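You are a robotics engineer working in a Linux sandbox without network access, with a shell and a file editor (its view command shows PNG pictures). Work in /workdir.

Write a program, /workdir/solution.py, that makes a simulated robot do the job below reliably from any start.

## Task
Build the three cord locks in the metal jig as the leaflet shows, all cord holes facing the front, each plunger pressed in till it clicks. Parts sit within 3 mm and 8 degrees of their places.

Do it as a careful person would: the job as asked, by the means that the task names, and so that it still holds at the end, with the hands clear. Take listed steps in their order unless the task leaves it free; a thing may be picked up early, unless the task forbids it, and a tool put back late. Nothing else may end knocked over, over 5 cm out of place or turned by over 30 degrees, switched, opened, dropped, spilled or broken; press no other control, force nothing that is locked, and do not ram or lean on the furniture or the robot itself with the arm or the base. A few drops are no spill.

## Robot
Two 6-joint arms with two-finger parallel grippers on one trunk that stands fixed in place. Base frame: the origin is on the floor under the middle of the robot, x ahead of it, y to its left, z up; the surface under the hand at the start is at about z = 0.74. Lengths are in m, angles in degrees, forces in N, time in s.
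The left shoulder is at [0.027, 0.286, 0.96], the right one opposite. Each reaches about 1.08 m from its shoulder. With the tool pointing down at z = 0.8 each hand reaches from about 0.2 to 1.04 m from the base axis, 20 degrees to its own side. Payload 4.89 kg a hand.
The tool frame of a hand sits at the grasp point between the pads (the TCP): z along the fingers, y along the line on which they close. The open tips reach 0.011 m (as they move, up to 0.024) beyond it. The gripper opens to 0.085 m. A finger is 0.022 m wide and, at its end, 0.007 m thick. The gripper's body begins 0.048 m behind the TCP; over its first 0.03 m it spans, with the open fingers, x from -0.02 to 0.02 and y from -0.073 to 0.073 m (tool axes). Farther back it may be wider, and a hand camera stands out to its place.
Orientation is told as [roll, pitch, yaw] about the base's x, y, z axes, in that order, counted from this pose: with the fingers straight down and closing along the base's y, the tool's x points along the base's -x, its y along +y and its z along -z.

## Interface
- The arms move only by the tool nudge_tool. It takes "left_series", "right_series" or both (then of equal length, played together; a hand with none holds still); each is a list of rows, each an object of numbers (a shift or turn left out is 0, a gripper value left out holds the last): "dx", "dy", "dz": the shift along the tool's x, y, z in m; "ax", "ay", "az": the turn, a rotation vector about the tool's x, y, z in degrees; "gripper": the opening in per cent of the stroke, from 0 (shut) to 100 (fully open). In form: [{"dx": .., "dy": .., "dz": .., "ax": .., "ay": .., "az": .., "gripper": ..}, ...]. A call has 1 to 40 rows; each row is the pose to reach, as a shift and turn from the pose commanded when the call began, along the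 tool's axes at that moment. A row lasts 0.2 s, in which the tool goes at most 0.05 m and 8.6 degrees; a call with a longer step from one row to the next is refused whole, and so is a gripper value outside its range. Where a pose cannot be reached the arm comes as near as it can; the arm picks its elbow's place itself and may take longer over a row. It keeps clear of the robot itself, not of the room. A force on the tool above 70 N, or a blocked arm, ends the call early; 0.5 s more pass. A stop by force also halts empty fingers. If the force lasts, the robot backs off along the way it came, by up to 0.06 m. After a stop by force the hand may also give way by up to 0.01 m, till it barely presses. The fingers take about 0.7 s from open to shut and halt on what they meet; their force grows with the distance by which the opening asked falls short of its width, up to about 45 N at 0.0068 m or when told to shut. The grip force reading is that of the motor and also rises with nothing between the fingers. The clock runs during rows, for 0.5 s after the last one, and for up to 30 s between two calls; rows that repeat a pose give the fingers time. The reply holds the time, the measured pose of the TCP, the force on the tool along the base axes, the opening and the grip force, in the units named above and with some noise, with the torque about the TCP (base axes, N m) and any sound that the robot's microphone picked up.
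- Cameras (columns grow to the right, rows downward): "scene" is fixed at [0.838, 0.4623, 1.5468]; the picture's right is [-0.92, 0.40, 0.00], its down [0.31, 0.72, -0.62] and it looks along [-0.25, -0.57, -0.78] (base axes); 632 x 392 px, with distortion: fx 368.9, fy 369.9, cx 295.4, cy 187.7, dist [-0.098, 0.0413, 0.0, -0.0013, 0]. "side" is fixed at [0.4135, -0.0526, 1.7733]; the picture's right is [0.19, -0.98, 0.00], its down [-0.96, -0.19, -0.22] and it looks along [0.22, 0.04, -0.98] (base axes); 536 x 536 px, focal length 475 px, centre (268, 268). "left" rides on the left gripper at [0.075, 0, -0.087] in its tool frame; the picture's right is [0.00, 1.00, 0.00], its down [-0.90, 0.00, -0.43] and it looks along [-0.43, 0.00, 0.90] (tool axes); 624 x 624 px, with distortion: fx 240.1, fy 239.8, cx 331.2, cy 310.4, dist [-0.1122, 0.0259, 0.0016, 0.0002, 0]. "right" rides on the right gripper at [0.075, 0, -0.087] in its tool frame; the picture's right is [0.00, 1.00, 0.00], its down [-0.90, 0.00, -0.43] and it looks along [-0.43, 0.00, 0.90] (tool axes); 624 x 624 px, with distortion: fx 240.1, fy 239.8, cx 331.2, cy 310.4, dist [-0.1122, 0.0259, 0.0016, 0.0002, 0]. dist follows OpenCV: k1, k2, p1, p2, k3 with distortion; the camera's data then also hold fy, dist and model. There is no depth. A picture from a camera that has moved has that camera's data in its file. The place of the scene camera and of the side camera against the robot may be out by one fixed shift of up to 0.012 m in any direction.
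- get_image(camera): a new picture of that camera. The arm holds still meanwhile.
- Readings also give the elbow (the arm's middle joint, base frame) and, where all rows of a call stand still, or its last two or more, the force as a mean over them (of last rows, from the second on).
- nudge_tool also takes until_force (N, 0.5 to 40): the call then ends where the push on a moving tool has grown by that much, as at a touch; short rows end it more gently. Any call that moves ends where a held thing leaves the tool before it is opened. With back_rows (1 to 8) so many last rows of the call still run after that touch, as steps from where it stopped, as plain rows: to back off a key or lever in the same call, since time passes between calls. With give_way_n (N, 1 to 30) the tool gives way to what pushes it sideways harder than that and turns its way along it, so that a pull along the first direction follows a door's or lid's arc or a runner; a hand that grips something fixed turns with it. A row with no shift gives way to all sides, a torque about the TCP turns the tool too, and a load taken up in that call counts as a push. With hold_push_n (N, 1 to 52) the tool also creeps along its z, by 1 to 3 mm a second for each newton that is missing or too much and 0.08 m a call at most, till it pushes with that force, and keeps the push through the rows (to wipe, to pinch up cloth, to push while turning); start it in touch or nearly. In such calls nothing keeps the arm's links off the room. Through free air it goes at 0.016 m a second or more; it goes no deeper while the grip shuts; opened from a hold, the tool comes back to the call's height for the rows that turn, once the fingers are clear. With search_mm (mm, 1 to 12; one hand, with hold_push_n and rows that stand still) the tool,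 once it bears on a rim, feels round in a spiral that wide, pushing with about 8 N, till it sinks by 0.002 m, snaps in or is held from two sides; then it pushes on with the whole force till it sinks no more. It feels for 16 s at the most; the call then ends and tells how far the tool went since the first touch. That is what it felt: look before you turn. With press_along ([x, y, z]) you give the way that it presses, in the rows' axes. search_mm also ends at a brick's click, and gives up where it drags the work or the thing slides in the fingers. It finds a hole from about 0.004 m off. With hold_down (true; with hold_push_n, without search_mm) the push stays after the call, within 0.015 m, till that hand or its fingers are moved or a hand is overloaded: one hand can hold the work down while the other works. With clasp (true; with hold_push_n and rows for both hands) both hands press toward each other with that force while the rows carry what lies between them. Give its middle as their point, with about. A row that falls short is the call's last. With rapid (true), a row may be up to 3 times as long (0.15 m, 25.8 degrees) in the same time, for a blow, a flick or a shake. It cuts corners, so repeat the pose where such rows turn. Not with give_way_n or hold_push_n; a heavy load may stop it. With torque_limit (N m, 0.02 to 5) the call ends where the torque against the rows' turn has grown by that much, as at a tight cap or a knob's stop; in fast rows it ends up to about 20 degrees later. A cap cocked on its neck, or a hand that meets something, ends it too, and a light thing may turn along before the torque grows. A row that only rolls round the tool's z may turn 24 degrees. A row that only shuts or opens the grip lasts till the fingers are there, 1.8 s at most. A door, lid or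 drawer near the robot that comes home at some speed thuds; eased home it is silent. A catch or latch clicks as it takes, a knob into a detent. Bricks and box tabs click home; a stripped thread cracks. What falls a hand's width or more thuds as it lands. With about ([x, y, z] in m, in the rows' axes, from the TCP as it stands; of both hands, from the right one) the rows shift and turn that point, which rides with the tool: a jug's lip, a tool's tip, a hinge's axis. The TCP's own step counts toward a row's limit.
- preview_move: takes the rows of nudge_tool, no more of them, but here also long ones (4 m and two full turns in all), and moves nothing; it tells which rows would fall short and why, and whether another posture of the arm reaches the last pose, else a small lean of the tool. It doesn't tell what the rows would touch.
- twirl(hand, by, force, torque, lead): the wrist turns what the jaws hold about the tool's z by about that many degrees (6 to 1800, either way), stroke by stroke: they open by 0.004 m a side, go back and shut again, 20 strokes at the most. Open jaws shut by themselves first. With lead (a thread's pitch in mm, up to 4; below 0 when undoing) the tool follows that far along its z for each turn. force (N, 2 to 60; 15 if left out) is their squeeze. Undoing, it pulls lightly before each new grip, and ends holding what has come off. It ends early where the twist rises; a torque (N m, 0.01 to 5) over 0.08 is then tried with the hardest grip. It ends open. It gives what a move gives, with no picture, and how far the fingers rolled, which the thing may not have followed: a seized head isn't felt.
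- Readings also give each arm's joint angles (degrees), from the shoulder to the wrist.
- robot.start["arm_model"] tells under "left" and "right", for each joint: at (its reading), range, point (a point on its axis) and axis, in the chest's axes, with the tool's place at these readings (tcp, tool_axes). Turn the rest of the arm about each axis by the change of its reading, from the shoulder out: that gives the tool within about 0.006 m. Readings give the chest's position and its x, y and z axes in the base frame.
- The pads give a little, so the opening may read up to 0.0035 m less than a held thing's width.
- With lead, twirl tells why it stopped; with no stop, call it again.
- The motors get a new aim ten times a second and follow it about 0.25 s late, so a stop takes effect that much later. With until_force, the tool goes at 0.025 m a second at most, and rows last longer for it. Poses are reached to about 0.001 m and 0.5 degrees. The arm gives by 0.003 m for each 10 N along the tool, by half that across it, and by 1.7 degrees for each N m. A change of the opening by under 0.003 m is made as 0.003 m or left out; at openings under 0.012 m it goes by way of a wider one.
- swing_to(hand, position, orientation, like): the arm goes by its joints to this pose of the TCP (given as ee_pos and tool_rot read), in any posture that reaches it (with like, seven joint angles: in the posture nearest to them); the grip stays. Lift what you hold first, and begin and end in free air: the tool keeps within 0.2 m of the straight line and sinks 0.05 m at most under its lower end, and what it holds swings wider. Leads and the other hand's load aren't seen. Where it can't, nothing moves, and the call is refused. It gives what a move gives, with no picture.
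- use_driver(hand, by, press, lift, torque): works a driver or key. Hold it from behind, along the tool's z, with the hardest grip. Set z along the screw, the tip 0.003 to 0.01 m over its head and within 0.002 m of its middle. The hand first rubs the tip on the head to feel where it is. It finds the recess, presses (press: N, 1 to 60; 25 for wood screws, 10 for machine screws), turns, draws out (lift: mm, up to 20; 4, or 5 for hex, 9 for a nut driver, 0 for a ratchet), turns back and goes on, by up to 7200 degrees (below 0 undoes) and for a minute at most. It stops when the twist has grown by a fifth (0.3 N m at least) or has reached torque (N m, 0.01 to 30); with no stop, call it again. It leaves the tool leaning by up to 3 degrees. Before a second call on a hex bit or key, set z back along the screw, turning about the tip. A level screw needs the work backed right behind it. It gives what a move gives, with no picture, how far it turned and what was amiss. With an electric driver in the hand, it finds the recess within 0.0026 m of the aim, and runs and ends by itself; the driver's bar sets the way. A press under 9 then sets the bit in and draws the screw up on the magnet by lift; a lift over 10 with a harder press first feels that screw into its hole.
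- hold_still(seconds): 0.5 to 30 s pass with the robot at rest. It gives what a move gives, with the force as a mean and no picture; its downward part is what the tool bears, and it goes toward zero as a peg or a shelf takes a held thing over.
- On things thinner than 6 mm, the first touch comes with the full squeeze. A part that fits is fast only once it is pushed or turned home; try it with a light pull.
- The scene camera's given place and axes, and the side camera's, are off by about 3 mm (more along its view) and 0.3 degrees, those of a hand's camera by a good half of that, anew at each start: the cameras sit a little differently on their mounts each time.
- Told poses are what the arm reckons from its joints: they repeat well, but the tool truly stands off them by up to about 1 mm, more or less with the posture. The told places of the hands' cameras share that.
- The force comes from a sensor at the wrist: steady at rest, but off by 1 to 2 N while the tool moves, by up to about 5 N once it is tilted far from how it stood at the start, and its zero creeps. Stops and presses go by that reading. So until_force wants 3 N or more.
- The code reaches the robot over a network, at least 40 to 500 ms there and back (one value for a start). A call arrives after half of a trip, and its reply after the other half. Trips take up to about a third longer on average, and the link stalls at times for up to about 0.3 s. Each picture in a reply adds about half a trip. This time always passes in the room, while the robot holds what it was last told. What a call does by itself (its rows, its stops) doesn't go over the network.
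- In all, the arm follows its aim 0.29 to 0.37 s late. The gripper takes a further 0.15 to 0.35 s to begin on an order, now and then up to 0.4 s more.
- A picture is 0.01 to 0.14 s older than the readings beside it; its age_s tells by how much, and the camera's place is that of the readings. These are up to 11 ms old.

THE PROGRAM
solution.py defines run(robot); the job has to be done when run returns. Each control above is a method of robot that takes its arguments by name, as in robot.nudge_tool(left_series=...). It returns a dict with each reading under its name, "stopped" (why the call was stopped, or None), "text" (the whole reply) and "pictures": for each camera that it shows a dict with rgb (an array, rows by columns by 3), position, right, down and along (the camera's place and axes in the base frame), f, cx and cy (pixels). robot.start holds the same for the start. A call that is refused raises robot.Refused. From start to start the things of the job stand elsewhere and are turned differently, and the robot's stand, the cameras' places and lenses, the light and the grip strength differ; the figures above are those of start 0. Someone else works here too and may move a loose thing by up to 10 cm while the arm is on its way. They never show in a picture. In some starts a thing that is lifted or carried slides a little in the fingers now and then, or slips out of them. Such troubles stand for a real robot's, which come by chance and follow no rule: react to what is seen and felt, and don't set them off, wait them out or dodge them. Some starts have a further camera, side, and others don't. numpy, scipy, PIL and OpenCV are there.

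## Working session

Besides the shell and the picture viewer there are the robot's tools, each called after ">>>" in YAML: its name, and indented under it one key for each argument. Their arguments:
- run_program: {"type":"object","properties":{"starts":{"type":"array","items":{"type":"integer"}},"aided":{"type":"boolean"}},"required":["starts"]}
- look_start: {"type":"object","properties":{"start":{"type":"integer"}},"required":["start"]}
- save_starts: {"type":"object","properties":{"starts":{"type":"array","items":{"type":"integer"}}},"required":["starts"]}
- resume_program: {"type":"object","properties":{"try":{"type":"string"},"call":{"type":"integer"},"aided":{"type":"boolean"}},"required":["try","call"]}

Start 0 reads:
t: 0.0
left_ee_pos: [0.5846, 0.1518, 1.0026]
left_tool_rot: [0.0, 0.0, 0.0]
left_force: [0.0, 0.0, 0.0]
left_ft_torque: [0.0, 0.0, 0.0]
left_width: 0.0853
left_grasp_force: 0.1
left_joint angles: [13.9, 14.0, 0.0, 94.9, 108.9, 90.0, 13.9]
left_elbow: [0.158, 0.3879, 1.3719]
right_ee_pos: [0.5772, -0.459, 1.0099]
right_tool_rot: [0.0, -0.1, 0.0]
right_force: [0.0, 0.0, 0.0]
right_ft_torque: [0.0, 0.0, 0.0]
right_width: 0.0853
right_grasp_force: 0.0
right_joint angles: [-19.3, 4.3, 0.0, 105.5, 109.8, 90.0, -19.3]
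right_elbow: [0.092, -0.4241, 1.384]
chest position: [0.0001, -0.0001, 0.9601]
chest axes: [[1.0, 0.0004, 0.0], [-0.0004, 1.0, 0.0], [0.0, 0.0, 1.0]]
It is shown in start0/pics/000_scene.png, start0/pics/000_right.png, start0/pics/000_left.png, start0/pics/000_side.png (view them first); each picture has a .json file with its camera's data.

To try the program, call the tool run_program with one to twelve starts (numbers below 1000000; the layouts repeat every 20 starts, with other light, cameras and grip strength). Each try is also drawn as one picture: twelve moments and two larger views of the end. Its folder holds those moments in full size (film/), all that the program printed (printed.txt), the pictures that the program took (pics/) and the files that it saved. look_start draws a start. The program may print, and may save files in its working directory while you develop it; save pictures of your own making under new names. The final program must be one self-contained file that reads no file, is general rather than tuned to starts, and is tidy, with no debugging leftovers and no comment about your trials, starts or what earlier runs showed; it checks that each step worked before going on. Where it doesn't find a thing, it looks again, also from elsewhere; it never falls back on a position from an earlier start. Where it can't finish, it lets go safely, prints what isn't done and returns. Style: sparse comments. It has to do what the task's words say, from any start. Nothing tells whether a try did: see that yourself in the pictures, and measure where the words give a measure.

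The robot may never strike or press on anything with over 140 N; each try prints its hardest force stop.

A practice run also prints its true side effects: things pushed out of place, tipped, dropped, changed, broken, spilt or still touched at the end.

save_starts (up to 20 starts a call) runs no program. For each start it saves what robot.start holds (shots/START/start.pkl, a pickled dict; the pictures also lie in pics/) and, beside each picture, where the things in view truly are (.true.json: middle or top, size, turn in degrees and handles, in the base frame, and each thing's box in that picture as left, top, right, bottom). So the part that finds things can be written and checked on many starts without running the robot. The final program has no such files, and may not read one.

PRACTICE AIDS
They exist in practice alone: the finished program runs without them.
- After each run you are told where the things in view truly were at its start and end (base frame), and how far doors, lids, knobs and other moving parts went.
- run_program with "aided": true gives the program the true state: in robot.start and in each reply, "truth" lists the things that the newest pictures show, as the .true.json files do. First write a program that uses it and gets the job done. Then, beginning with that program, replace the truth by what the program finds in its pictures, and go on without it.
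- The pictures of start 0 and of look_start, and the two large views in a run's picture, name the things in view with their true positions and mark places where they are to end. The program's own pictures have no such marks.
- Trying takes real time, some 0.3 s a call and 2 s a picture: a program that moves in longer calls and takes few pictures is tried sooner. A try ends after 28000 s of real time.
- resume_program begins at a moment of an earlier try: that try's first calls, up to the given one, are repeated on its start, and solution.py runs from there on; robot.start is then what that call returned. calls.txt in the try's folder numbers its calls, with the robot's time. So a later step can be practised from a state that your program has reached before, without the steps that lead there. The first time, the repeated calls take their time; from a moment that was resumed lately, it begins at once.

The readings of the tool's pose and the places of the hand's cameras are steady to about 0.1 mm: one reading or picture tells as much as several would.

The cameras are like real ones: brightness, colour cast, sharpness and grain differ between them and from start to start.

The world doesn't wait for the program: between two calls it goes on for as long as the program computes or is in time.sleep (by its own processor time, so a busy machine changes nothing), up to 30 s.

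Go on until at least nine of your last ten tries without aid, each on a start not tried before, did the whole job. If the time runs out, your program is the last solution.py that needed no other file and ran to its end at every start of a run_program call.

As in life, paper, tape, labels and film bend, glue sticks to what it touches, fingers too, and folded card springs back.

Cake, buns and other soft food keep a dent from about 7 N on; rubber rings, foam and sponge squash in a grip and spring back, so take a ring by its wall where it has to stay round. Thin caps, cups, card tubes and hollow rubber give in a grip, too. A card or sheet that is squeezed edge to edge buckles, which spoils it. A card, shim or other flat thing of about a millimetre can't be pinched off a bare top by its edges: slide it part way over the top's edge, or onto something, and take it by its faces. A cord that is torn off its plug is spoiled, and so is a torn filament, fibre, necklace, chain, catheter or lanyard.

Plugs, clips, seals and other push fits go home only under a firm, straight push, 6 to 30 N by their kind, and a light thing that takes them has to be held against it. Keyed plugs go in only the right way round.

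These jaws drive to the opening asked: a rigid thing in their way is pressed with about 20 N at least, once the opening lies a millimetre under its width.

```bash
cd /workdir; ls -laR . | head -50; cat start0/pics/*.json; nproc; python3 -c "import cv2, numpy, scipy; print(cv2.__version__, numpy.__version__, scipy.__version__)"
```

```text
.:
total 16
drwxr-xr-x  4 agent agent 4096 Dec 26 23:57 .
drwxr-xr-x 22 root  root  4096 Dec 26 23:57 ..
drwxr-xr-x  2 agent agent 4096 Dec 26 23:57 pics
drwxr-xr-x  3 agent agent 4096 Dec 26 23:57 start0

./pics:
total 8
drwxr-xr-x 2 agent agent 4096 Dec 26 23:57 .
drwxr-xr-x 4 agent agent 4096 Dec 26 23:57 ..

./start0:
total 12
drwxr-xr-x 3 agent agent 4096 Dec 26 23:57 .
drwxr-xr-x 4 agent agent 4096 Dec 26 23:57 ..
drwxr-xr-x 2 agent agent 4096 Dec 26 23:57 pics

./start0/pics:
total 1924
drwxr-xr-x 2 agent agent   4096 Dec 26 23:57 .
drwxr-xr-x 3 agent agent   4096 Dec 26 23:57 ..
-rw-r--r-- 1 agent agent    275 Jan  1  1970 000_left.json
-rw-r--r-- 1 agent agent 580406 Jan  1  1970 000_left.png
-rw-r--r-- 1 agent agent    275 Jan  1  1970 000_right.json
-rw-r--r-- 1 agent agent 531224 Jan  1  1970 000_right.png
-rw-r--r-- 1 agent agent    271 Jan  1  1970 000_scene.json
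-rw-r--r-- 1 agent agent 388839 Jan  1  1970 000_scene.png
-rw-r--r-- 1 agent agent    198 Jan  1  1970 000_side.json
-rw-r--r-- 1 agent agent 439912 Jan  1  1970 000_side.png
{"position": [0.5093, 0.1523, 1.0903], "right": [0.0006, 1.0, -0.0004], "down": [0.9029, -0.0004, 0.4299], "along": [0.4299, -0.0006, -0.9029], "f": 240.1, "cx": 331.2, "cy": 310.4, "fy": 239.8, "dist": [-0.1122, 0.0259, 0.0016, 0.0002, 0], "model": "radial", "age_s": 0.034}{"position": [0.5016, -0.4596, 1.0966], "right": [0.0005, 1.0, -0.0008], "down": [0.9023, -0.0001, 0.4313], "along": [0.4313, -0.001, -0.9023], "f": 240.1, "cx": 331.2, "cy": 310.4, "fy": 239.8, "dist": [-0.1122, 0.0259, 0.0016, 0.0002, 0], "model": "radial", "age_s": 0.039}{"position": [0.838, 0.4623, 1.5468], "right": [-0.9164, 0.4002, 0.0], "down": [0.3137, 0.7184, -0.6209], "along": [-0.2485, -0.569, -0.7839], "f": 368.9, "cx": 295.4, "cy": 187.7, "fy": 369.9, "dist": [-0.098, 0.0413, 0.0, -0.0013, 0], "model": "radial", "age_s": 0.085}{"position": [0.4135, -0.0526, 1.7733], "right": [0.1944, -0.9809, 0.0], "down": [-0.9566, -0.1896, -0.2213], "along": [0.2171, 0.043, -0.9752], "f": 474.9, "cx": 268.0, "cy": 268.0, "age_s": 0.061}2
4.12.0 2.3.5 1.16.1
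```

View /workdir/start0/pics/000_scene.png

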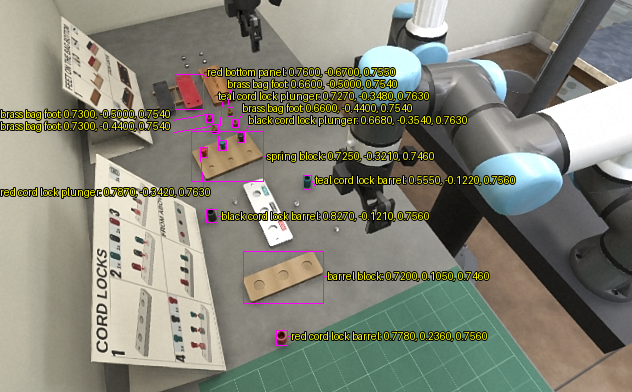

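View /workdir/start0/pics/000_right.png

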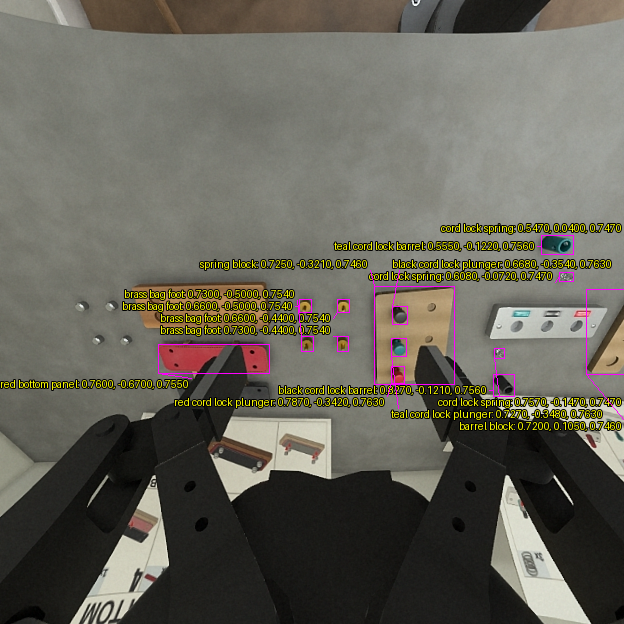

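View /workdir/start0/pics/000_left.png

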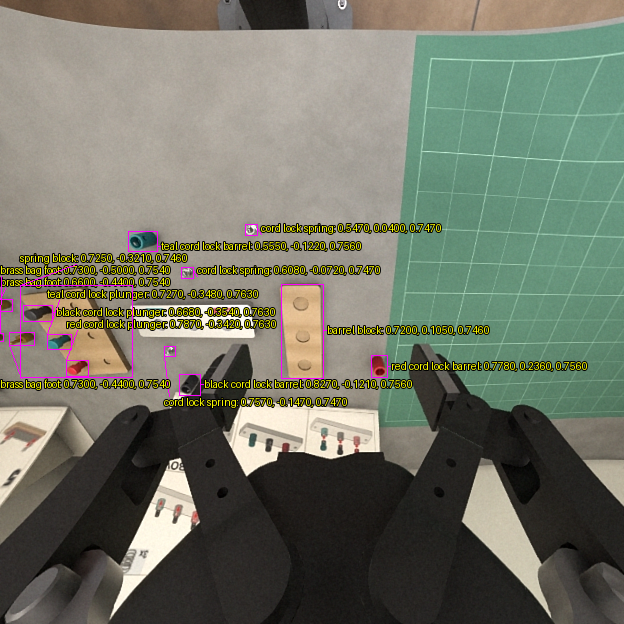

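View /workdir/start0/pics/000_side.png

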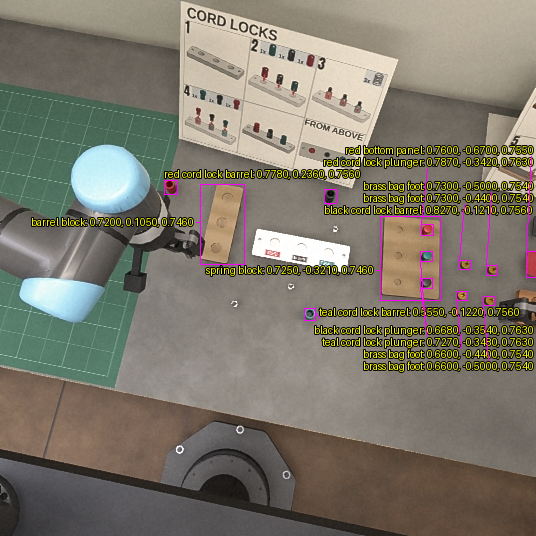

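>>> save_starts:
  starts: [0,1,2,3,4,5,6,7,8,9,10,11,12,13,14,15,16,17,18,19]

```text
shots/0: start.pkl, pics/000_scene.true.json, pics/000_right.true.json, pics/000_left.true.json, pics/000_side.true.json
shots/1: start.pkl, pics/000_scene.true.json, pics/000_right.true.json, pics/000_left.true.json, pics/000_side.true.json
shots/2: start.pkl, pics/000_scene.true.json, pics/000_right.true.json, pics/000_left.true.json, pics/000_side.true.json
shots/3: start.pkl, pics/000_scene.true.json, pics/000_right.true.json, pics/000_left.true.json, pics/000_side.true.json
shots/4: start.pkl, pics/000_scene.true.json, pics/000_right.true.json, pics/000_left.true.json, pics/000_side.true.json
shots/5: start.pkl, pics/000_scene.true.json, pics/000_right.true.json, pics/000_left.true.json, pics/000_side.true.json
shots/6: start.pkl, pics/000_scene.true.json, pics/000_right.true.json, pics/000_left.true.json, pics/000_side.true.json
shots/7: start.pkl, pics/000_scene.true.json, pics/000_right.true.json, pics/000_left.true.json, pics/000_side.true.json
shots/8: start.pkl, pics/000_scene.true.json, pics/000_right.true.json, pics/000_left.true.json, pics/000_side.true.json
shots/9: start.pkl, pics/000_scene.true.json, pics/000_right.true.json, pics/000_left.true.json, pics/000_side.true.json
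shots/10: start.pkl, pics/000_scene.true.json, pics/000_right.true.json, pics/000_left.true.json, pics/000_side.true.json
shots/11: start.pkl, pics/000_scene.true.json, pics/000_right.true.json, pics/000_left.true.json, pics/000_side.true.json
shots/12: start.pkl, pics/000_scene.true.json, pics/000_right.true.json, pics/000_left.true.json, pics/000_side.true.json
shots/13: start.pkl, pics/000_scene.true.json, pics/000_right.true.json, pics/000_left.true.json, pics/000_side.true.json
shots/14: start.pkl, pics/000_scene.true.json, pics/000_right.true.json, pics/000_left.true.json, pics/000_side.true.json
shots/15: start.pkl, pics/000_scene.true.json, pics/000_right.true.json, pics/000_left.true.json, pics/000_side.true.json
shots/16: start.pkl, pics/000_scene.true.json, pics/000_right.true.json, pics/000_left.true.json, pics/000_side.true.json
shots/17: start.pkl, pics/000_scene.true.json, pics/000_right.true.json, pics/000_left.true.json, pics/000_side.true.json
shots/18: start.pkl, pics/000_scene.true.json, pics/000_right.true.json, pics/000_left.true.json, pics/000_side.true.json
shots/19: start.pkl, pics/000_scene.true.json, pics/000_right.true.json, pics/000_left.true.json, pics/000_side.true.json
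```

```bash
cd /workdir; ls shots/0/pics; cat shots/0/pics/000_side.true.json; echo; python3 -c "
import pickle
d=pickle.load(open('shots/0/start.pkl','rb'))
for k,v in d.items():
    if k=='pictures':
        for c,p in v.items(): print(c,{a:(b if a!='rgb' else b.shape) for a,b in p.items()})
    else: print(k,repr(v))
"
```

```text
000_left.json
000_left.png
000_left.true.json
000_right.json
000_right.png
000_right.true.json
000_scene.json
000_scene.png
000_scene.true.json
000_side.json
000_side.png
000_side.true.json
{"time_s": 0.0, "things": [{"name": "red cord lock barrel", "centre": [0.778, 0.236, 0.756], "size": [0.022, 0.021, 0.033], "yaw": 4.0, "tilt": 0, "foot_top_z": [0.74, 0.773], "box": [164, 180, 177, 194]}, {"name": "cord lock spring", "centre": [0.608, -0.072, 0.747], "size": [0.012, 0.012, 0.014], "yaw": 43.0, "tilt": 0, "foot_top_z": [0.74, 0.754]}, {"name": "black cord lock barrel", "centre": [0.827, -0.121, 0.756], "size": [0.022, 0.021, 0.033], "yaw": -96.0, "tilt": 0, "foot_top_z": [0.74, 0.773], "box": [324, 189, 336, 203]}, {"name": "cord lock spring", "centre": [0.757, -0.147, 0.747], "size": [0.012, 0.012, 0.014], "yaw": -4.0, "tilt": 0, "foot_top_z": [0.74, 0.754]}, {"name": "teal cord lock barrel", "centre": [0.555, -0.122, 0.756], "size": [0.022, 0.021, 0.033], "yaw": 24.0, "tilt": 0, "foot_top_z": [0.74, 0.773], "box": [304, 308, 315, 320]}, {"name": "cord lock spring", "centre": [0.547, 0.04, 0.747], "size": [0.012, 0.012, 0.014], "yaw": -76.0, "tilt": 0, "foot_top_z": [0.74, 0.754]}, {"name": "red cord lock plunger", "centre": [0.787, -0.342, 0.763], "size": [0.02, 0.02, 0.03], "yaw": -84.0, "tilt": 0, "foot_top_z": [0.748, 0.778], "box": [421, 224, 433, 235]}, {"name": "black cord lock plunger", "centre": [0.668, -0.354, 0.763], "size":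 [0.02, 0.02, 0.03], "yaw": -84.0, "tilt": 0, "foot_top_z": [0.748, 0.778], "box": [420, 278, 432, 288]}, {"name": "teal cord lock plunger", "centre": [0.727, -0.348, 0.763], "size": [0.02, 0.02, 0.03], "yaw": -84.0, "tilt": 0, "foot_top_z": [0.748, 0.778], "box": [420, 251, 432, 261]}, {"name": "brass bag foot", "centre": [0.66, -0.44, 0.754], "size": [0.018, 0.018, 0.029], "yaw": -90.0, "tilt": 0, "foot_top_z": [0.74, 0.769], "box": [456, 291, 467, 300]}, {"name": "brass bag foot", "centre": [0.66, -0.5, 0.754], "size": [0.018, 0.018, 0.029], "yaw": -90.0, "tilt": 0, "foot_top_z": [0.74, 0.769], "box": [483, 296, 494, 305]}, {"name": "barrel block", "centre": [0.72, 0.105, 0.746], "size": [0.062, 0.18, 0.012], "yaw": -90.0, "tilt": 0, "foot_top_z": [0.74, 0.752], "box": [200, 184, 244, 264]}, {"name": "brass bag foot", "centre": [0.73, -0.44, 0.754], "size": [0.018, 0.018, 0.029], "yaw": -90.0, "tilt": 0, "foot_top_z": [0.74, 0.769], "box": [459, 260, 470, 269]}, {"name": "brass bag foot", "centre": [0.73, -0.5, 0.754], "size": [0.018, 0.018, 0.029], "yaw": -90.0, "tilt": 0, "foot_top_z": [0.74, 0.769], "box": [486, 265, 497, 275]}, {"name": "spring block", "centre": [0.725, -0.321, 0.746], "size": [0.124, 0.18, 0.012], "yaw": -84.0, "tilt": 0, "foot_top_z": [0.74, 0.752], "box": [380, 216, 440, 300]}, {"name": "red bottom panel", "centre": [0.76, -0.67, 0.755], "size": [0.2, 0.058, 0.003], "yaw": -90.0, "tilt": 0, "foot_top_z": [0.754, 0.757], "box": [526, 251, 536, 277]}]}
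stopped None
text 't: 0.0\nleft_ee_pos: [0.5846, 0.1518, 1.0026]\nleft_tool_rot: [0.0, 0.0, 0.0]\nleft_force: [0.0, 0.0, 0.0]\nleft_ft_torque: [0.0, 0.0, 0.0]\nleft_width: 0.0853\nleft_grasp_force: 0.1\nleft_joint angles: [13.9, 14.0, 0.0, 94.9, 108.9, 90.0, 13.9]\nleft_elbow: [0.158, 0.3879, 1.3719]\nright_ee_pos: [0.5772, -0.459, 1.0099]\nright_tool_rot: [0.0, -0.1, 0.0]\nright_force: [0.0, 0.0, 0.0]\nright_ft_torque: [0.0, 0.0, 0.0]\nright_width: 0.0853\nright_grasp_force: 0.0\nright_joint angles: [-19.3, 4.3, 0.0, 105.5, 109.8, 90.0, -19.3]\nright_elbow: [0.092, -0.4241, 1.384]\nchest position: [0.0001, -0.0001, 0.9601]\nchest axes: [[1.0, 0.0004, 0.0], [-0.0004, 1.0, 0.0], [0.0, 0.0, 1.0]]'
t 0.0
left_ee_pos [0.5846, 0.1518, 1.0026]
left_tool_rot [0.0, 0.0, 0.0]
left_force [0.0, 0.0, 0.0]
left_ft_torque [0.0, 0.0, 0.0]
left_width 0.0853
left_grasp_force 0.1
left_joint angles [13.9, 14.0, 0.0, 94.9, 108.9, 90.0, 13.9]
left_elbow [0.158, 0.3879, 1.3719]
right_ee_pos [0.5772, -0.459, 1.0099]
right_tool_rot [0.0, -0.1, 0.0]
right_force [0.0, 0.0, 0.0]
right_ft_torque [0.0, 0.0, 0.0]
right_width 0.0853
right_grasp_force 0.0
right_joint angles [-19.3, 4.3, 0.0, 105.5, 109.8, 90.0, -19.3]
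right_elbow [0.092, -0.4241, 1.384]
chest position [0.0001, -0.0001, 0.9601]
chest axes [[1.0, 0.0004, 0.0], [-0.0004, 1.0, 0.0], [0.0, 0.0, 1.0]]
scene {'position': array([0.838 , 0.4623, 1.5468]), 'right': array([-0.9164,  0.4002,  0.    ]), 'down': array([ 0.3137,  0.7184, -0.6209]), 'along': array([-0.2485, -0.569 , -0.7839]), 'f': 368.9, 'cx': 295.4, 'cy': 187.7, 'fy': 369.9, 'dist': array([-0.098 ,  0.0413,  0.    , -0.0013,  0.    ]), 'model': 'radial', 'age_s': 0.085, 'rgb': (392, 632, 3)}
right {'position': array([ 0.5016, -0.4596,  1.0966]), 'right': array([ 5.e-04,  1.e+00, -8.e-04]), 'down': array([ 9.023e-01, -1.000e-04,  4.313e-01]), 'along': array([ 0.4313, -0.001 , -0.9023]), 'f': 240.1, 'cx': 331.2, 'cy': 310.4, 'fy': 239.8, 'dist': array([-0.1122,  0.0259,  0.0016,  0.0002,  0.    ]), 'model': 'radial', 'age_s': 0.039, 'rgb': (624, 624, 3)}
left {'position': array([0.5093, 0.1523, 1.0903]), 'right': array([ 6.e-04,  1.e+00, -4.e-04]), 'down': array([ 9.029e-01, -4.000e-04,  4.299e-01]), 'along': array([ 4.299e-01, -6.000e-04, -9.029e-01]), 'f': 240.1, 'cx': 331.2, 'cy': 310.4, 'fy': 239.8, 'dist': array([-0.1122,  0.0259,  0.0016,  0.0002,  0.    ]), 'model': 'radial', 'age_s': 0.034, 'rgb': (624, 624, 3)}
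side {'position': array([ 0.4135, -0.0526,  1.7733]), 'right': array([ 0.1944, -0.9809,  0.    ]), 'down': array([-0.9566, -0.1896, -0.2213]), 'along': array([ 0.2171,  0.043 , -0.9752]), 'f': 474.9, 'cx': 268.0, 'cy': 268.0, 'age_s': 0.061, 'rgb': (536, 536, 3)}
arm_model {'left': {'at': [13.94, 14.05, 0.0, 94.91, 108.94, 89.98, 13.9], 'range': [[-170.0, 170.0], [-95.0, 112.0], [0.0, 0.0], [2.0, 164.0], [-66.0, 273.0], [-170.0, 170.0], [-175.0, 175.0]], 'point': [[0.06, 0.42, 0.0], [0.0268, 0.2861, 0.0], [0.0268, 0.2861, 0.0], [0.1584, 0.3884, 0.4123], [0.5183, 0.2991, 0.2849], [0.4877, 0.1758, 0.2849], [0.5847, 0.1517, 0.1849]], 'axis': [[0.0, 0.0, -1.0], [0.2409, 0.9706, 0.0], [0.0, 0.0, 0.0], [0.2409, 0.9706, 0.0], [-0.2409, -0.9706, 0.0], [0.9706, -0.2409, -0.0004], [0.0005, 0.0002, 1.0]], 'slides': [False, False, False, False, False, False, False], 'tcp': [0.5846, 0.1517, 0.0428], 'tool_axes': [[-1.0, 0.0007, 0.0005], [0.0007, 1.0, -0.0002], [-0.0005, -0.0002, -1.0]]}, 'right': {'at': [-19.31, 4.26, 0.0, 105.45, 109.78, 90.01, -19.3], 'range': [[-170.0, 170.0], [-95.0, 112.0], [0.0, 0.0], [2.0, 164.0], [-66.0, 273.0], [-170.0, 170.0], [-175.0, 175.0]], 'point': [[0.06, -0.42, 0.0], [0.1056, -0.2898, 0.0], [0.1056, -0.2898, 0.0], [0.0921, -0.4238, 0.4238], [0.4404, -0.5459, 0.2916], [0.4824, -0.426, 0.2916], [0.5768, -0.4591, 0.1917]], 'axis': [[0.0, 0.0, 1.0], [0.3307, 0.9437, 0.0], [0.0, 0.0, 0.0], [0.3307, 0.9437, 0.0], [-0.3307, -0.9437, 0.0], [-0.9437, 0.3307, -0.0011], [0.001, -0.0005, -1.0]], 'slides': [False, False, False, False, False, False, False], 'tcp': [0.577, -0.4592, 0.0497], 'tool_axes': [[-1.0, 0.0002, -0.001], [0.0002, 1.0, -0.0005], [0.001, -0.0005, -1.0]]}}
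```

```bash
cd /workdir; python3 -c "
import json,glob
for s in range(20):
    seen={}
    for f in sorted(glob.glob(f'shots/{s}/pics/*.true.json')):
        d=json.load(open(f))
        for t in (d if isinstance(d,list) else d.get('things',d)):
            t=dict(t); t.pop('box',None)
            seen[json.dumps(t)]=1
    print(s)
    for k in sorted(seen): 
        if s<3: print('  ',k)
"
```

```text
0
   {"name": "barrel block", "centre": [0.72, 0.105, 0.746], "size": [0.062, 0.18, 0.012], "yaw": -90.0, "tilt": 0, "foot_top_z": [0.74, 0.752]}
   {"name": "black cord lock barrel", "centre": [0.827, -0.121, 0.756], "size": [0.022, 0.021, 0.033], "yaw": -96.0, "tilt": 0, "foot_top_z": [0.74, 0.773]}
   {"name": "black cord lock plunger", "centre": [0.668, -0.354, 0.763], "size": [0.02, 0.02, 0.03], "yaw": -84.0, "tilt": 0, "foot_top_z": [0.748, 0.778]}
   {"name": "brass bag foot", "centre": [0.66, -0.44, 0.754], "size": [0.018, 0.018, 0.029], "yaw": -90.0, "tilt": 0, "foot_top_z": [0.74, 0.769]}
   {"name": "brass bag foot", "centre": [0.66, -0.5, 0.754], "size": [0.018, 0.018, 0.029], "yaw": -90.0, "tilt": 0, "foot_top_z": [0.74, 0.769]}
   {"name": "brass bag foot", "centre": [0.73, -0.44, 0.754], "size": [0.018, 0.018, 0.029], "yaw": -90.0, "tilt": 0, "foot_top_z": [0.74, 0.769]}
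   {"name": "brass bag foot", "centre": [0.73, -0.5, 0.754], "size": [0.018, 0.018, 0.029], "yaw": -90.0, "tilt": 0, "foot_top_z": [0.74, 0.769]}
   {"name": "cord lock spring", "centre": [0.547, 0.04, 0.747], "size": [0.012, 0.012, 0.014], "yaw": -76.0, "tilt": 0, "foot_top_z": [0.74, 0.754]}
   {"name": "cord lock spring", "centre": [0.608, -0.072, 0.747], "size": [0.012, 0.012, 0.014], "yaw": 43.0, "tilt": 0, "foot_top_z": [0.74, 0.754]}
   {"name": "cord lock spring", "centre": [0.757, -0.147, 0.747], "size": [0.012, 0.012, 0.014], "yaw": -4.0, "tilt": 0, "foot_top_z": [0.74, 0.754]}
   {"name": "red bottom panel", "centre": [0.76, -0.67, 0.755], "size": [0.2, 0.058, 0.003], "yaw": -90.0, "tilt": 0, "foot_top_z": [0.754, 0.757]}
   {"name": "red cord lock barrel", "centre": [0.778, 0.236, 0.756], "size": [0.022, 0.021, 0.033], "yaw": 4.0, "tilt": 0, "foot_top_z": [0.74, 0.773]}
   {"name": "red cord lock plunger", "centre": [0.787, -0.342, 0.763], "size": [0.02, 0.02, 0.03], "yaw": -84.0, "tilt": 0, "foot_top_z": [0.748, 0.778]}
   {"name": "spring block", "centre": [0.725, -0.321, 0.746], "size": [0.124, 0.18, 0.012], "yaw": -84.0, "tilt": 0, "foot_top_z": [0.74, 0.752]}
   {"name": "teal cord lock barrel", "centre": [0.555, -0.122, 0.756], "size": [0.022, 0.021, 0.033], "yaw": 24.0, "tilt": 0, "foot_top_z": [0.74, 0.773]}
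   {"name": "teal cord lock plunger", "centre": [0.727, -0.348, 0.763], "size": [0.02, 0.02, 0.03], "yaw": -84.0, "tilt": 0, "foot_top_z": [0.748, 0.778]}
1
   {"name": "barrel block", "centre": [0.67, 0.155, 0.746], "size": [0.062, 0.18, 0.012], "yaw": -90.0, "tilt": 0, "foot_top_z": [0.74, 0.752]}
   {"name": "black cord lock barrel", "centre": [0.72, 0.012, 0.756], "size": [0.022, 0.021, 0.033], "yaw": 139.0, "tilt": 0, "foot_top_z": [0.74, 0.773]}
   {"name": "black cord lock plunger", "centre": [0.614, -0.249, 0.763], "size": [0.02, 0.02, 0.03], "yaw": -95.0, "tilt": 0, "foot_top_z": [0.748, 0.778]}
   {"name": "brass bag foot", "centre": [0.61, -0.39, 0.754], "size": [0.018, 0.018, 0.029], "yaw": -90.0, "tilt": 0, "foot_top_z": [0.74, 0.769]}
   {"name": "brass bag foot", "centre": [0.61, -0.45, 0.754], "size": [0.018, 0.018, 0.029], "yaw": -90.0, "tilt": 0, "foot_top_z": [0.74, 0.769]}
   {"name": "brass bag foot", "centre": [0.68, -0.39, 0.754], "size": [0.018, 0.018, 0.029], "yaw": -90.0, "tilt": 0, "foot_top_z": [0.74, 0.769]}
   {"name": "brass bag foot", "centre": [0.68, -0.45, 0.754], "size": [0.018, 0.018, 0.029], "yaw": -90.0, "tilt": 0, "foot_top_z": [0.74, 0.769]}
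   {"name": "cord lock spring", "centre": [0.499, -0.32, 0.747], "size": [0.012, 0.012, 0.014], "yaw": 135.0, "tilt": 0, "foot_top_z": [0.74, 0.754]}
   {"name": "cord lock spring", "centre": [0.554, -0.301, 0.747], "size": [0.012, 0.012, 0.014], "yaw": -14.0, "tilt": 0, "foot_top_z": [0.74, 0.754]}
   {"name": "cord lock spring", "centre": [0.747, -0.068, 0.747], "size": [0.012, 0.012, 0.014], "yaw": -101.0, "tilt": 0, "foot_top_z": [0.74, 0.754]}
   {"name": "leaflet", "centre": [0.918, 0.079, 0.873], "size": [0.42, 0.193, 0.265], "yaw": -92.0, "tilt": 0, "foot_top_z": [0.74, 1.005]}
   {"name": "red cord lock barrel", "centre": [0.5, 0.011, 0.756], "size": [0.022, 0.021, 0.033], "yaw": 16.0, "tilt": 0, "foot_top_z": [0.74, 0.773]}
   {"name": "red cord lock plunger", "centre": [0.734, -0.26, 0.763], "size": [0.02, 0.02, 0.03], "yaw": -95.0, "tilt": 0, "foot_top_z": [0.748, 0.778]}
   {"name": "spring block", "centre": [0.677, -0.226, 0.746], "size": [0.124, 0.18, 0.012], "yaw": -95.0, "tilt": 0, "foot_top_z": [0.74, 0.752]}
   {"name": "teal cord lock barrel", "centre": [0.704, -0.058, 0.756], "size": [0.022, 0.021, 0.033], "yaw": -31.0, "tilt": 0, "foot_top_z": [0.74, 0.773]}
   {"name": "teal cord lock plunger", "centre": [0.674, -0.254, 0.763], "size": [0.02, 0.02, 0.03], "yaw": -95.0, "tilt": 0, "foot_top_z": [0.748, 0.778]}
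2
   {"name": "barrel block", "centre": [0.67, 0.255, 0.746], "size": [0.062, 0.18, 0.012], "yaw": -90.0, "tilt": 0, "foot_top_z": [0.74, 0.752]}
   {"name": "black cord lock barrel", "centre": [0.693, 0.17, 0.756], "size": [0.022, 0.021, 0.033], "yaw": -147.0, "tilt": 0, "foot_top_z": [0.74, 0.773]}
   {"name": "black cord lock plunger", "centre": [0.563, -0.156, 0.763], "size": [0.02, 0.02, 0.03], "yaw": -87.0, "tilt": 0, "foot_top_z": [0.748, 0.778]}
   {"name": "brass bag foot", "centre": [0.61, -0.29, 0.754], "size": [0.018, 0.018, 0.029], "yaw": -90.0, "tilt": 0, "foot_top_z": [0.74, 0.769]}
   {"name": "brass bag foot", "centre": [0.61, -0.35, 0.754], "size": [0.018, 0.018, 0.029], "yaw": -90.0, "tilt": 0, "foot_top_z": [0.74, 0.769]}
   {"name": "brass bag foot", "centre": [0.68, -0.29, 0.754], "size": [0.018, 0.018, 0.029], "yaw": -90.0, "tilt": 0, "foot_top_z": [0.74, 0.769]}
   {"name": "brass bag foot", "centre": [0.68, -0.35, 0.754], "size": [0.018, 0.018, 0.029], "yaw": -90.0, "tilt": 0, "foot_top_z": [0.74, 0.769]}
   {"name": "cord lock spring", "centre": [0.478, -0.196, 0.747], "size": [0.012, 0.012, 0.014], "yaw": -57.0, "tilt": 0, "foot_top_z": [0.74, 0.754]}
   {"name": "cord lock spring", "centre": [0.74, -0.014, 0.747], "size": [0.012, 0.012, 0.014], "yaw": 1.0, "tilt": 0, "foot_top_z": [0.74, 0.754]}
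   {"name": "cord lock spring", "centre": [0.77, -0.088, 0.747], "size": [0.012, 0.012, 0.014], "yaw": -65.0, "tilt": 0, "foot_top_z": [0.74, 0.754]}
   {"name": "leaflet", "centre": [0.928, 0.154, 0.873], "size": [0.42, 0.193, 0.265], "yaw": -101.0, "tilt": 0, "foot_top_z": [0.74, 1.005]}
   {"name": "red cord lock barrel", "centre": [0.729, 0.079, 0.756], "size": [0.022, 0.021, 0.033], "yaw": 120.0, "tilt": 0, "foot_top_z": [0.74, 0.773]}
   {"name": "red cord lock plunger", "centre": [0.861, -0.117, 0.749], "size": [0.02, 0.02, 0.03], "yaw": -18.0, "tilt": 82, "foot_top_z": [0.735, 0.762]}
   {"name": "spring block", "centre": [0.621, -0.124, 0.746], "size": [0.124, 0.18, 0.012], "yaw": -87.0, "tilt": 0, "foot_top_z": [0.74, 0.752]}
   {"name": "teal cord lock barrel", "centre": [0.717, 0.348, 0.756], "size": [0.022, 0.021, 0.033], "yaw": -20.0, "tilt": 0, "foot_top_z": [0.74, 0.773]}
   {"name": "teal cord lock plunger", "centre": [0.623, -0.152, 0.763], "size": [0.02, 0.02, 0.03], "yaw": -87.0, "tilt": 0, "foot_top_z": [0.748, 0.778]}
3
4
5
6
7
8
9
10
11
12
13
14
15
16
17
18
19
```

```bash
cd /workdir; cat > truth.py <<'E'
import json,glob
def things(s):
    seen={}
    for f in sorted(glob.glob(f'shots/{s}/pics/*.true.json')):
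        d=json.load(open(f))
        for t in d['things']:
            t=dict(t); t.pop('box',None)
            seen[json.dumps(t)]=t
    return [seen[k] for k in sorted(seen)]
E
python3 -c "
from truth import *
import os
for s in range(20):
    print(s, [f for f in os.listdir(f'shots/{s}/pics') if f.endswith('png')])
    for t in things(s):
        if 'brass' in t['name']: continue
        print('   ',t['name'].replace('cord lock ',''),t['centre'],t['yaw'],t['tilt'], t['size'] if 'cord' not in t['name'] and 'block' not in t['name'] else '')
"
```

```text
0 ['000_scene.png', '000_left.png', '000_right.png', '000_side.png']
    barrel block [0.72, 0.105, 0.746] -90.0 0 
    black barrel [0.827, -0.121, 0.756] -96.0 0 
    black plunger [0.668, -0.354, 0.763] -84.0 0 
    spring [0.547, 0.04, 0.747] -76.0 0 
    spring [0.608, -0.072, 0.747] 43.0 0 
    spring [0.757, -0.147, 0.747] -4.0 0 
    red bottom panel [0.76, -0.67, 0.755] -90.0 0 [0.2, 0.058, 0.003]
    red barrel [0.778, 0.236, 0.756] 4.0 0 
    red plunger [0.787, -0.342, 0.763] -84.0 0 
    spring block [0.725, -0.321, 0.746] -84.0 0 
    teal barrel [0.555, -0.122, 0.756] 24.0 0 
    teal plunger [0.727, -0.348, 0.763] -84.0 0 
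1 ['000_scene.png', '000_left.png', '000_right.png', '000_side.png']
    barrel block [0.67, 0.155, 0.746] -90.0 0 
    black barrel [0.72, 0.012, 0.756] 139.0 0 
    black plunger [0.614, -0.249, 0.763] -95.0 0 
    spring [0.499, -0.32, 0.747] 135.0 0 
    spring [0.554, -0.301, 0.747] -14.0 0 
    spring [0.747, -0.068, 0.747] -101.0 0 
    leaflet [0.918, 0.079, 0.873] -92.0 0 [0.42, 0.193, 0.265]
    red barrel [0.5, 0.011, 0.756] 16.0 0 
    red plunger [0.734, -0.26, 0.763] -95.0 0 
    spring block [0.677, -0.226, 0.746] -95.0 0 
    teal barrel [0.704, -0.058, 0.756] -31.0 0 
    teal plunger [0.674, -0.254, 0.763] -95.0 0 
2 ['000_scene.png', '000_left.png', '000_right.png', '000_side.png']
    barrel block [0.67, 0.255, 0.746] -90.0 0 
    black barrel [0.693, 0.17, 0.756] -147.0 0 
    black plunger [0.563, -0.156, 0.763] -87.0 0 
    spring [0.478, -0.196, 0.747] -57.0 0 
    spring [0.74, -0.014, 0.747] 1.0 0 
    spring [0.77, -0.088, 0.747] -65.0 0 
    leaflet [0.928, 0.154, 0.873] -101.0 0 [0.42, 0.193, 0.265]
    red barrel [0.729, 0.079, 0.756] 120.0 0 
    red plunger [0.861, -0.117, 0.749] -18.0 82 
    spring block [0.621, -0.124, 0.746] -87.0 0 
    teal barrel [0.717, 0.348, 0.756] -20.0 0 
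    teal plunger [0.623, -0.152, 0.763] -87.0 0 
3 ['000_scene.png', '000_left.png', '000_right.png', '000_side.png']
    barrel block [0.77, 0.255, 0.746] -90.0 0 
    black barrel [0.814, 0.106, 0.756] 70.0 0 
    black plunger [0.787, -0.214, 0.763] -59.0 0 
    spring [0.67, 0.082, 0.747] 100.0 0 
    spring [0.681, 0.206, 0.747] 79.0 0 
    spring [0.902, 0.137, 0.747] 157.0 0 
    panel rest [0.855, -0.52, 0.747] -90.0 0 [0.1, 0.15, 0.014]
    red bottom panel [0.81, -0.52, 0.755] -90.0 0 [0.2, 0.058, 0.003]
    red barrel [0.586, 0.084, 0.756] 151.0 0 
    red plunger [0.891, -0.153, 0.763] -59.0 0 
    teal barrel [0.85, 0.032, 0.756] 97.0 0 
    teal plunger [0.839, -0.184, 0.763] -59.0 0 
4 ['000_scene.png', '000_left.png', '000_right.png', '000_side.png']
    barrel block [0.72, 0.255, 0.746] -90.0 0 
    black barrel [0.704, 0.32, 0.756] 109.0 0 
    black plunger [0.654, -0.147, 0.763] -93.0 0 
    spring [0.575, 0.081, 0.747] -29.0 0 
    spring [0.595, -0.137, 0.747] 37.0 0 
    spring [0.778, 0.022, 0.747] -68.0 0 
    red barrel [0.626, 0.151, 0.756] 34.0 0 
    red plunger [0.874, -0.14, 0.749] -47.0 82 
    spring block [0.715, -0.123, 0.746] -93.0 0 
    teal barrel [0.801, 0.321, 0.756] -174.0 0 
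    teal plunger [0.713, -0.151, 0.763] -93.0 0 
5 ['000_scene.png', '000_left.png', '000_right.png', '000_side.png']
    barrel block [0.62, 0.155, 0.746] -90.0 0 
    black barrel [0.536, 0.03, 0.756] 42.0 0 
    black plunger [0.525, -0.295, 0.763] -80.0 0 
    spring [0.411, -0.033, 0.747] -14.0 0 
    spring [0.634, -0.075, 0.747] 172.0 0 
    spring [0.679, 0.065, 0.747] -27.0 0 
    red bottom panel [0.66, -0.62, 0.755] -90.0 0 [0.2, 0.058, 0.003]
    red barrel [0.73, -0.12, 0.756] 16.0 0 
    red plunger [0.729, -0.168, 0.749] -5.0 82 
    spring block [0.579, -0.257, 0.746] -80.0 0 
    teal barrel [0.517, -0.054, 0.756] -73.0 0 
    teal plunger [0.584, -0.285, 0.763] -80.0 0 
6 ['000_scene.png', '000_left.png', '000_right.png', '000_side.png']
    barrel block [0.77, 0.205, 0.746] -90.0 0 
    black barrel [0.663, 0.012, 0.756] 169.0 0 
    black plunger [0.698, -0.205, 0.763] -87.0 0 
    spring [0.653, -0.301, 0.747] -150.0 0 
    spring [0.809, 0.056, 0.747] 104.0 0 
    spring [0.827, -0.001, 0.747] -93.0 0 
    red barrel [0.631, 0.067, 0.756] 97.0 0 
    red plunger [0.792, -0.278, 0.749] -135.0 82 
    spring block [0.757, -0.174, 0.746] -87.0 0 
    teal barrel [0.85, 0.046, 0.756] 178.0 0 
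    teal plunger [0.758, -0.202, 0.763] -87.0 0 
7 ['000_scene.png', '000_left.png', '000_right.png', '000_side.png']
    barrel block [0.62, 0.255, 0.746] -90.0 0 
    black barrel [0.431, 0.139, 0.756] -173.0 0 
    black plunger [0.562, -0.19, 0.763] -84.0 0 
    spring [0.403, 0.06, 0.747] 170.0 0 
    spring [0.526, -0.264, 0.747] 11.0 0 
    spring [0.707, -0.008, 0.747] -114.0 0 
    red bottom panel [0.66, -0.52, 0.755] -90.0 0 [0.2, 0.058, 0.003]
    red barrel [0.568, 0.347, 0.756] -138.0 0 
    red plunger [0.681, -0.177, 0.763] -84.0 0 
    spring block [0.618, -0.156, 0.746] -84.0 0 
    teal barrel [0.492, 0.041, 0.756] -150.0 0 
    teal plunger [0.622, -0.184, 0.763] -84.0 0 
8 ['000_scene.png', '000_left.png', '000_right.png', '000_side.png']
    barrel block [0.677, 0.254, 0.746] -82.0 0 
    black barrel [0.574, 0.182, 0.75] 148.0 90 
    black plunger [0.515, -0.259, 0.763] -65.0 0 
    spring [0.708, -0.005, 0.747] 97.0 0 
    spring [0.712, 0.054, 0.747] -84.0 0 
    spring [0.753, 0.026, 0.747] 40.0 0 
    leaflet [0.937, -0.06, 0.873] -88.0 0 [0.42, 0.193, 0.265]
    red barrel [0.758, 0.069, 0.756] 153.0 0 
    red plunger [0.745, -0.2, 0.749] -104.0 82 
    spring block [0.557, -0.208, 0.746] -65.0 0 
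    teal barrel [0.481, 0.139, 0.756] 79.0 0 
    teal plunger [0.569, -0.233, 0.763] -65.0 0 
9 ['000_scene.png', '000_left.png', '000_right.png', '000_side.png']
    barrel block [0.62, 0.205, 0.746] -90.0 0 
    black barrel [0.448, 0.214, 0.756] 77.0 0 
    black plunger [0.498, -0.237, 0.763] -88.0 0 
    spring [0.506, -0.052, 0.747] -68.0 0 
    spring [0.68, -0.004, 0.747] 73.0 0 
    spring [0.747, -0.036, 0.747] -54.0 0 
    red bottom panel [0.66, -0.57, 0.755] -90.0 0 [0.2, 0.058, 0.003]
    red barrel [0.448, 0.021, 0.756] -143.0 0 
    red plunger [0.68, -0.286, 0.749] 64.0 82 
    spring block [0.557, -0.207, 0.746] -88.0 0 
    teal barrel [0.504, 0.086, 0.756] -102.0 0 
    teal plunger [0.558, -0.235, 0.763] -88.0 0 
10 ['000_scene.png', '000_left.png', '000_right.png', '000_side.png']
    barrel block [0.62, 0.255, 0.746] -90.0 0 
    black barrel [0.399, 0.172, 0.756] -136.0 0 
    black plunger [0.53, -0.146, 0.763] -95.0 0 
    spring [0.547, -0.225, 0.747] -117.0 0 
    spring [0.654, 0.172, 0.747] 70.0 0 
    spring [0.756, 0.019, 0.747] -67.0 0 
    red bottom panel [0.66, -0.52, 0.755] -90.0 0 [0.2, 0.058, 0.003]
    red barrel [0.694, 0.149, 0.756] 155.0 0 
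    red plunger [0.652, -0.235, 0.749] -33.0 82 
    spring block [0.592, -0.123, 0.746] -95.0 0 
    teal barrel [0.815, 0.249, 0.756] -71.0 0 
    teal plunger [0.589, -0.151, 0.763] -95.0 0 
11 ['000_scene.png', '000_left.png', '000_right.png', '000_side.png']
    barrel block [0.62, 0.205, 0.746] -90.0 0 
    black barrel [0.664, -0.003, 0.756] -26.0 0 
    black plunger [0.516, -0.262, 0.763] -68.0 0 
    spring [0.438, -0.044, 0.747] -3.0 0 
    spring [0.504, -0.085, 0.747] -52.0 0 
    spring [0.537, 0.137, 0.747] -6.0 0 
    red bottom panel [0.66, -0.57, 0.755] -90.0 0 [0.2, 0.058, 0.003]
    red barrel [0.678, 0.13, 0.756] 125.0 0 
    red plunger [0.628, -0.218, 0.763] -68.0 0 
    spring block [0.561, -0.214, 0.746] -68.0 0 
    teal barrel [0.73, 0.025, 0.756] -49.0 0 
    teal plunger [0.572, -0.24, 0.763] -68.0 0 
12 ['000_scene.png', '000_left.png', '000_right.png', '000_side.png']
    barrel block [0.62, 0.155, 0.746] -90.0 0 
    black barrel [0.661, -0.085, 0.756] -60.0 0 
    black plunger [0.606, -0.252, 0.763] -98.0 0 
    spring [0.512, -0.176, 0.747] 140.0 0 
    spring [0.531, 0.01, 0.747] -151.0 0 
    spring [0.806, -0.274, 0.747] 82.0 0 
    leaflet [0.856, 0.076, 0.873] -89.0 0 [0.42, 0.193, 0.265]
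    red barrel [0.691, 0.013, 0.756] -147.0 0 
    red plunger [0.725, -0.27, 0.763] -98.0 0 
    spring block [0.669, -0.233, 0.746] -98.0 0 
    teal barrel [0.485, 0.216, 0.756] 27.0 0 
    teal plunger [0.665, -0.261, 0.763] -98.0 0 
13 ['000_scene.png', '000_left.png', '000_right.png', '000_side.png']
    barrel block [0.62, 0.205, 0.746] -90.0 0 
    black barrel [0.634, 0.311, 0.756] 65.0 0 
    black plunger [0.579, -0.199, 0.763] -98.0 0 
    spring [0.444, -0.117, 0.747] -140.0 0 
    spring [0.485, -0.014, 0.747] 156.0 0 
    spring [0.497, 0.026, 0.747] 176.0 0 
    leaflet [0.878, 0.055, 0.873] -85.0 0 [0.42, 0.193, 0.265]
    red barrel [0.72, 0.097, 0.756] 56.0 0 
    red plunger [0.698, -0.215, 0.763] -98.0 0 
    spring block [0.642, -0.179, 0.746] -98.0 0 
    teal barrel [0.474, 0.245, 0.756] 60.0 0 
    teal plunger [0.638, -0.207, 0.763] -98.0 0 
14 ['000_scene.png', '000_left.png', '000_right.png', '000_side.png']
    barrel block [0.67, 0.305, 0.746] -90.0 0 
    black barrel [0.769, 0.126, 0.756] 166.0 0 
    black plunger [0.621, -0.138, 0.763] -99.0 0 
    spring [0.53, -0.136, 0.747] -147.0 0 
    spring [0.557, 0.135, 0.747] -64.0 0 
    spring [0.735, 0.175, 0.747] 89.0 0 
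    red bottom panel [0.71, -0.47, 0.755] -90.0 0 [0.2, 0.058, 0.003]
    red barrel [0.489, 0.093, 0.756] 95.0 0 
    red plunger [0.739, -0.158, 0.763] -99.0 0 
    spring block [0.684, -0.121, 0.746] -99.0 0 
    teal barrel [0.741, 0.405, 0.756] -38.0 0 
    teal plunger [0.68, -0.148, 0.763] -99.0 0 
15 ['000_scene.png', '000_left.png', '000_right.png', '000_side.png']
    barrel block [0.694, 0.081, 0.746] -65.0 0 
    black barrel [0.728, 0.172, 0.75] -148.0 90 
    black plunger [0.71, -0.313, 0.763] -90.0 0 
    spring [0.558, -0.177, 0.747] 77.0 0 
    spring [0.565, -0.29, 0.747] 65.0 0 
    spring [0.646, -0.106, 0.747] 47.0 0 
    red barrel [0.549, 0.115, 0.756] -66.0 0 
    red plunger [0.902, -0.332, 0.749] -28.0 82 
    spring block [0.77, -0.285, 0.746] -90.0 0 
    teal barrel [0.613, -0.162, 0.756] 2.0 0 
    teal plunger [0.77, -0.313, 0.763] -90.0 0 
16 ['000_scene.png', '000_left.png', '000_right.png', '000_side.png']
    barrel block [0.72, 0.205, 0.746] -90.0 0 
    black barrel [0.791, 0.07, 0.756] -136.0 0 
    black plunger [0.577, -0.229, 0.763] -110.0 0 
    spring [0.752, 0.059, 0.747] -151.0 0 
    spring [0.788, 0.019, 0.747] 70.0 0 
    spring [0.817, -0.19, 0.747] -88.0 0 
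    red bottom panel [0.76, -0.57, 0.755] -90.0 0 [0.2, 0.058, 0.003]
    red barrel [0.776, -0.058, 0.756] -82.0 0 
    red plunger [0.727, -0.288, 0.749] -51.0 81 
    spring block [0.643, -0.223, 0.746] -110.0 0 
    teal barrel [0.654, 0.282, 0.756] -111.0 0 
    teal plunger [0.633, -0.25, 0.763] -110.0 0 
17 ['000_scene.png', '000_left.png', '000_right.png', '000_side.png']
    barrel block [0.77, 0.255, 0.746] -90.0 0 
    black barrel [0.835, 0.0, 0.756] -31.0 0 
    black plunger [0.672, -0.201, 0.763] -88.0 0 
    spring [0.67, -0.087, 0.746] -176.0 90 
    spring [0.802, -0.072, 0.747] 102.0 0 
    spring [0.807, 0.062, 0.747] 119.0 0 
    red bottom panel [0.81, -0.52, 0.755] -90.0 0 [0.2, 0.058, 0.003]
    red barrel [0.664, 0.108, 0.756] 96.0 0 
    red plunger [0.792, -0.197, 0.763] -88.0 0 
    spring block [0.731, -0.171, 0.746] -88.0 0 
    teal barrel [0.64, 0.31, 0.756] 63.0 0 
    teal plunger [0.732, -0.199, 0.763] -88.0 0 
18 ['000_scene.png', '000_left.png', '000_right.png', '000_side.png']
    barrel block [0.62, 0.205, 0.746] -90.0 0 
    black barrel [0.667, 0.062, 0.756] -76.0 0 
    black plunger [0.552, -0.259, 0.763] -85.0 0 
    spring [0.443, -0.173, 0.747] -56.0 0 
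    spring [0.475, 0.072, 0.747] -7.0 0 
    spring [0.549, -0.132, 0.747] 123.0 0 
    red bottom panel [0.66, -0.57, 0.755] -90.0 0 [0.2, 0.058, 0.003]
    red barrel [0.519, -0.001, 0.756] 82.0 0 
    red plunger [0.746, -0.145, 0.749] 54.0 82 
    spring block [0.609, -0.226, 0.746] -85.0 0 
    teal barrel [0.422, 0.071, 0.756] 118.0 0 
    teal plunger [0.611, -0.254, 0.763] -85.0 0 
19 ['000_scene.png', '000_left.png', '000_right.png', '000_side.png']
    barrel block [0.62, 0.105, 0.746] -90.0 0 
    black barrel [0.412, 0.079, 0.756] -116.0 0 
    black plunger [0.536, -0.301, 0.763] -111.0 0 
    spring [0.493, -0.328, 0.747] -147.0 0 
    spring [0.52, -0.051, 0.747] -92.0 0 
    spring [0.727, -0.109, 0.747] 98.0 0 
    red bottom panel [0.66, -0.67, 0.755] -90.0 0 [0.2, 0.058, 0.003]
    red barrel [0.649, -0.052, 0.756] 169.0 0 
    red plunger [0.647, -0.345, 0.763] -111.0 0 
    spring block [0.602, -0.297, 0.746] -111.0 0 
    teal barrel [0.428, -0.013, 0.756] 139.0 0 
    teal plunger [0.591, -0.323, 0.763] -111.0 0 
```

```bash
cd /workdir; mkdir -p v; python3 -c "
from PIL import Image
im=Image.open('shots/0/pics/000_side.png').crop((150,0,470,330)).resize((1280,1320),Image.LANCZOS); im.save('v/a.png')
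ims=[Image.open(f'shots/{s}/pics/000_side.png') for s in range(20)]
print([i.size for i in ims])
for k in range(2):
    W=Image.new('RGB',(536*4,536*3))
    for j,i in enumerate(ims[k*10:k*10+10]): W.paste(i,(536*(j%4),536*(j//4)))
    W.save(f'v/side{k}.png')
"
```

```text
[(536, 536), (536, 536), (536, 536), (536, 536), (536, 536), (536, 536), (536, 536), (536, 536), (536, 536), (536, 536), (536, 536), (536, 536), (536, 536), (536, 536), (536, 536), (536, 536), (536, 536), (536, 536), (536, 536), (536, 536)]
```

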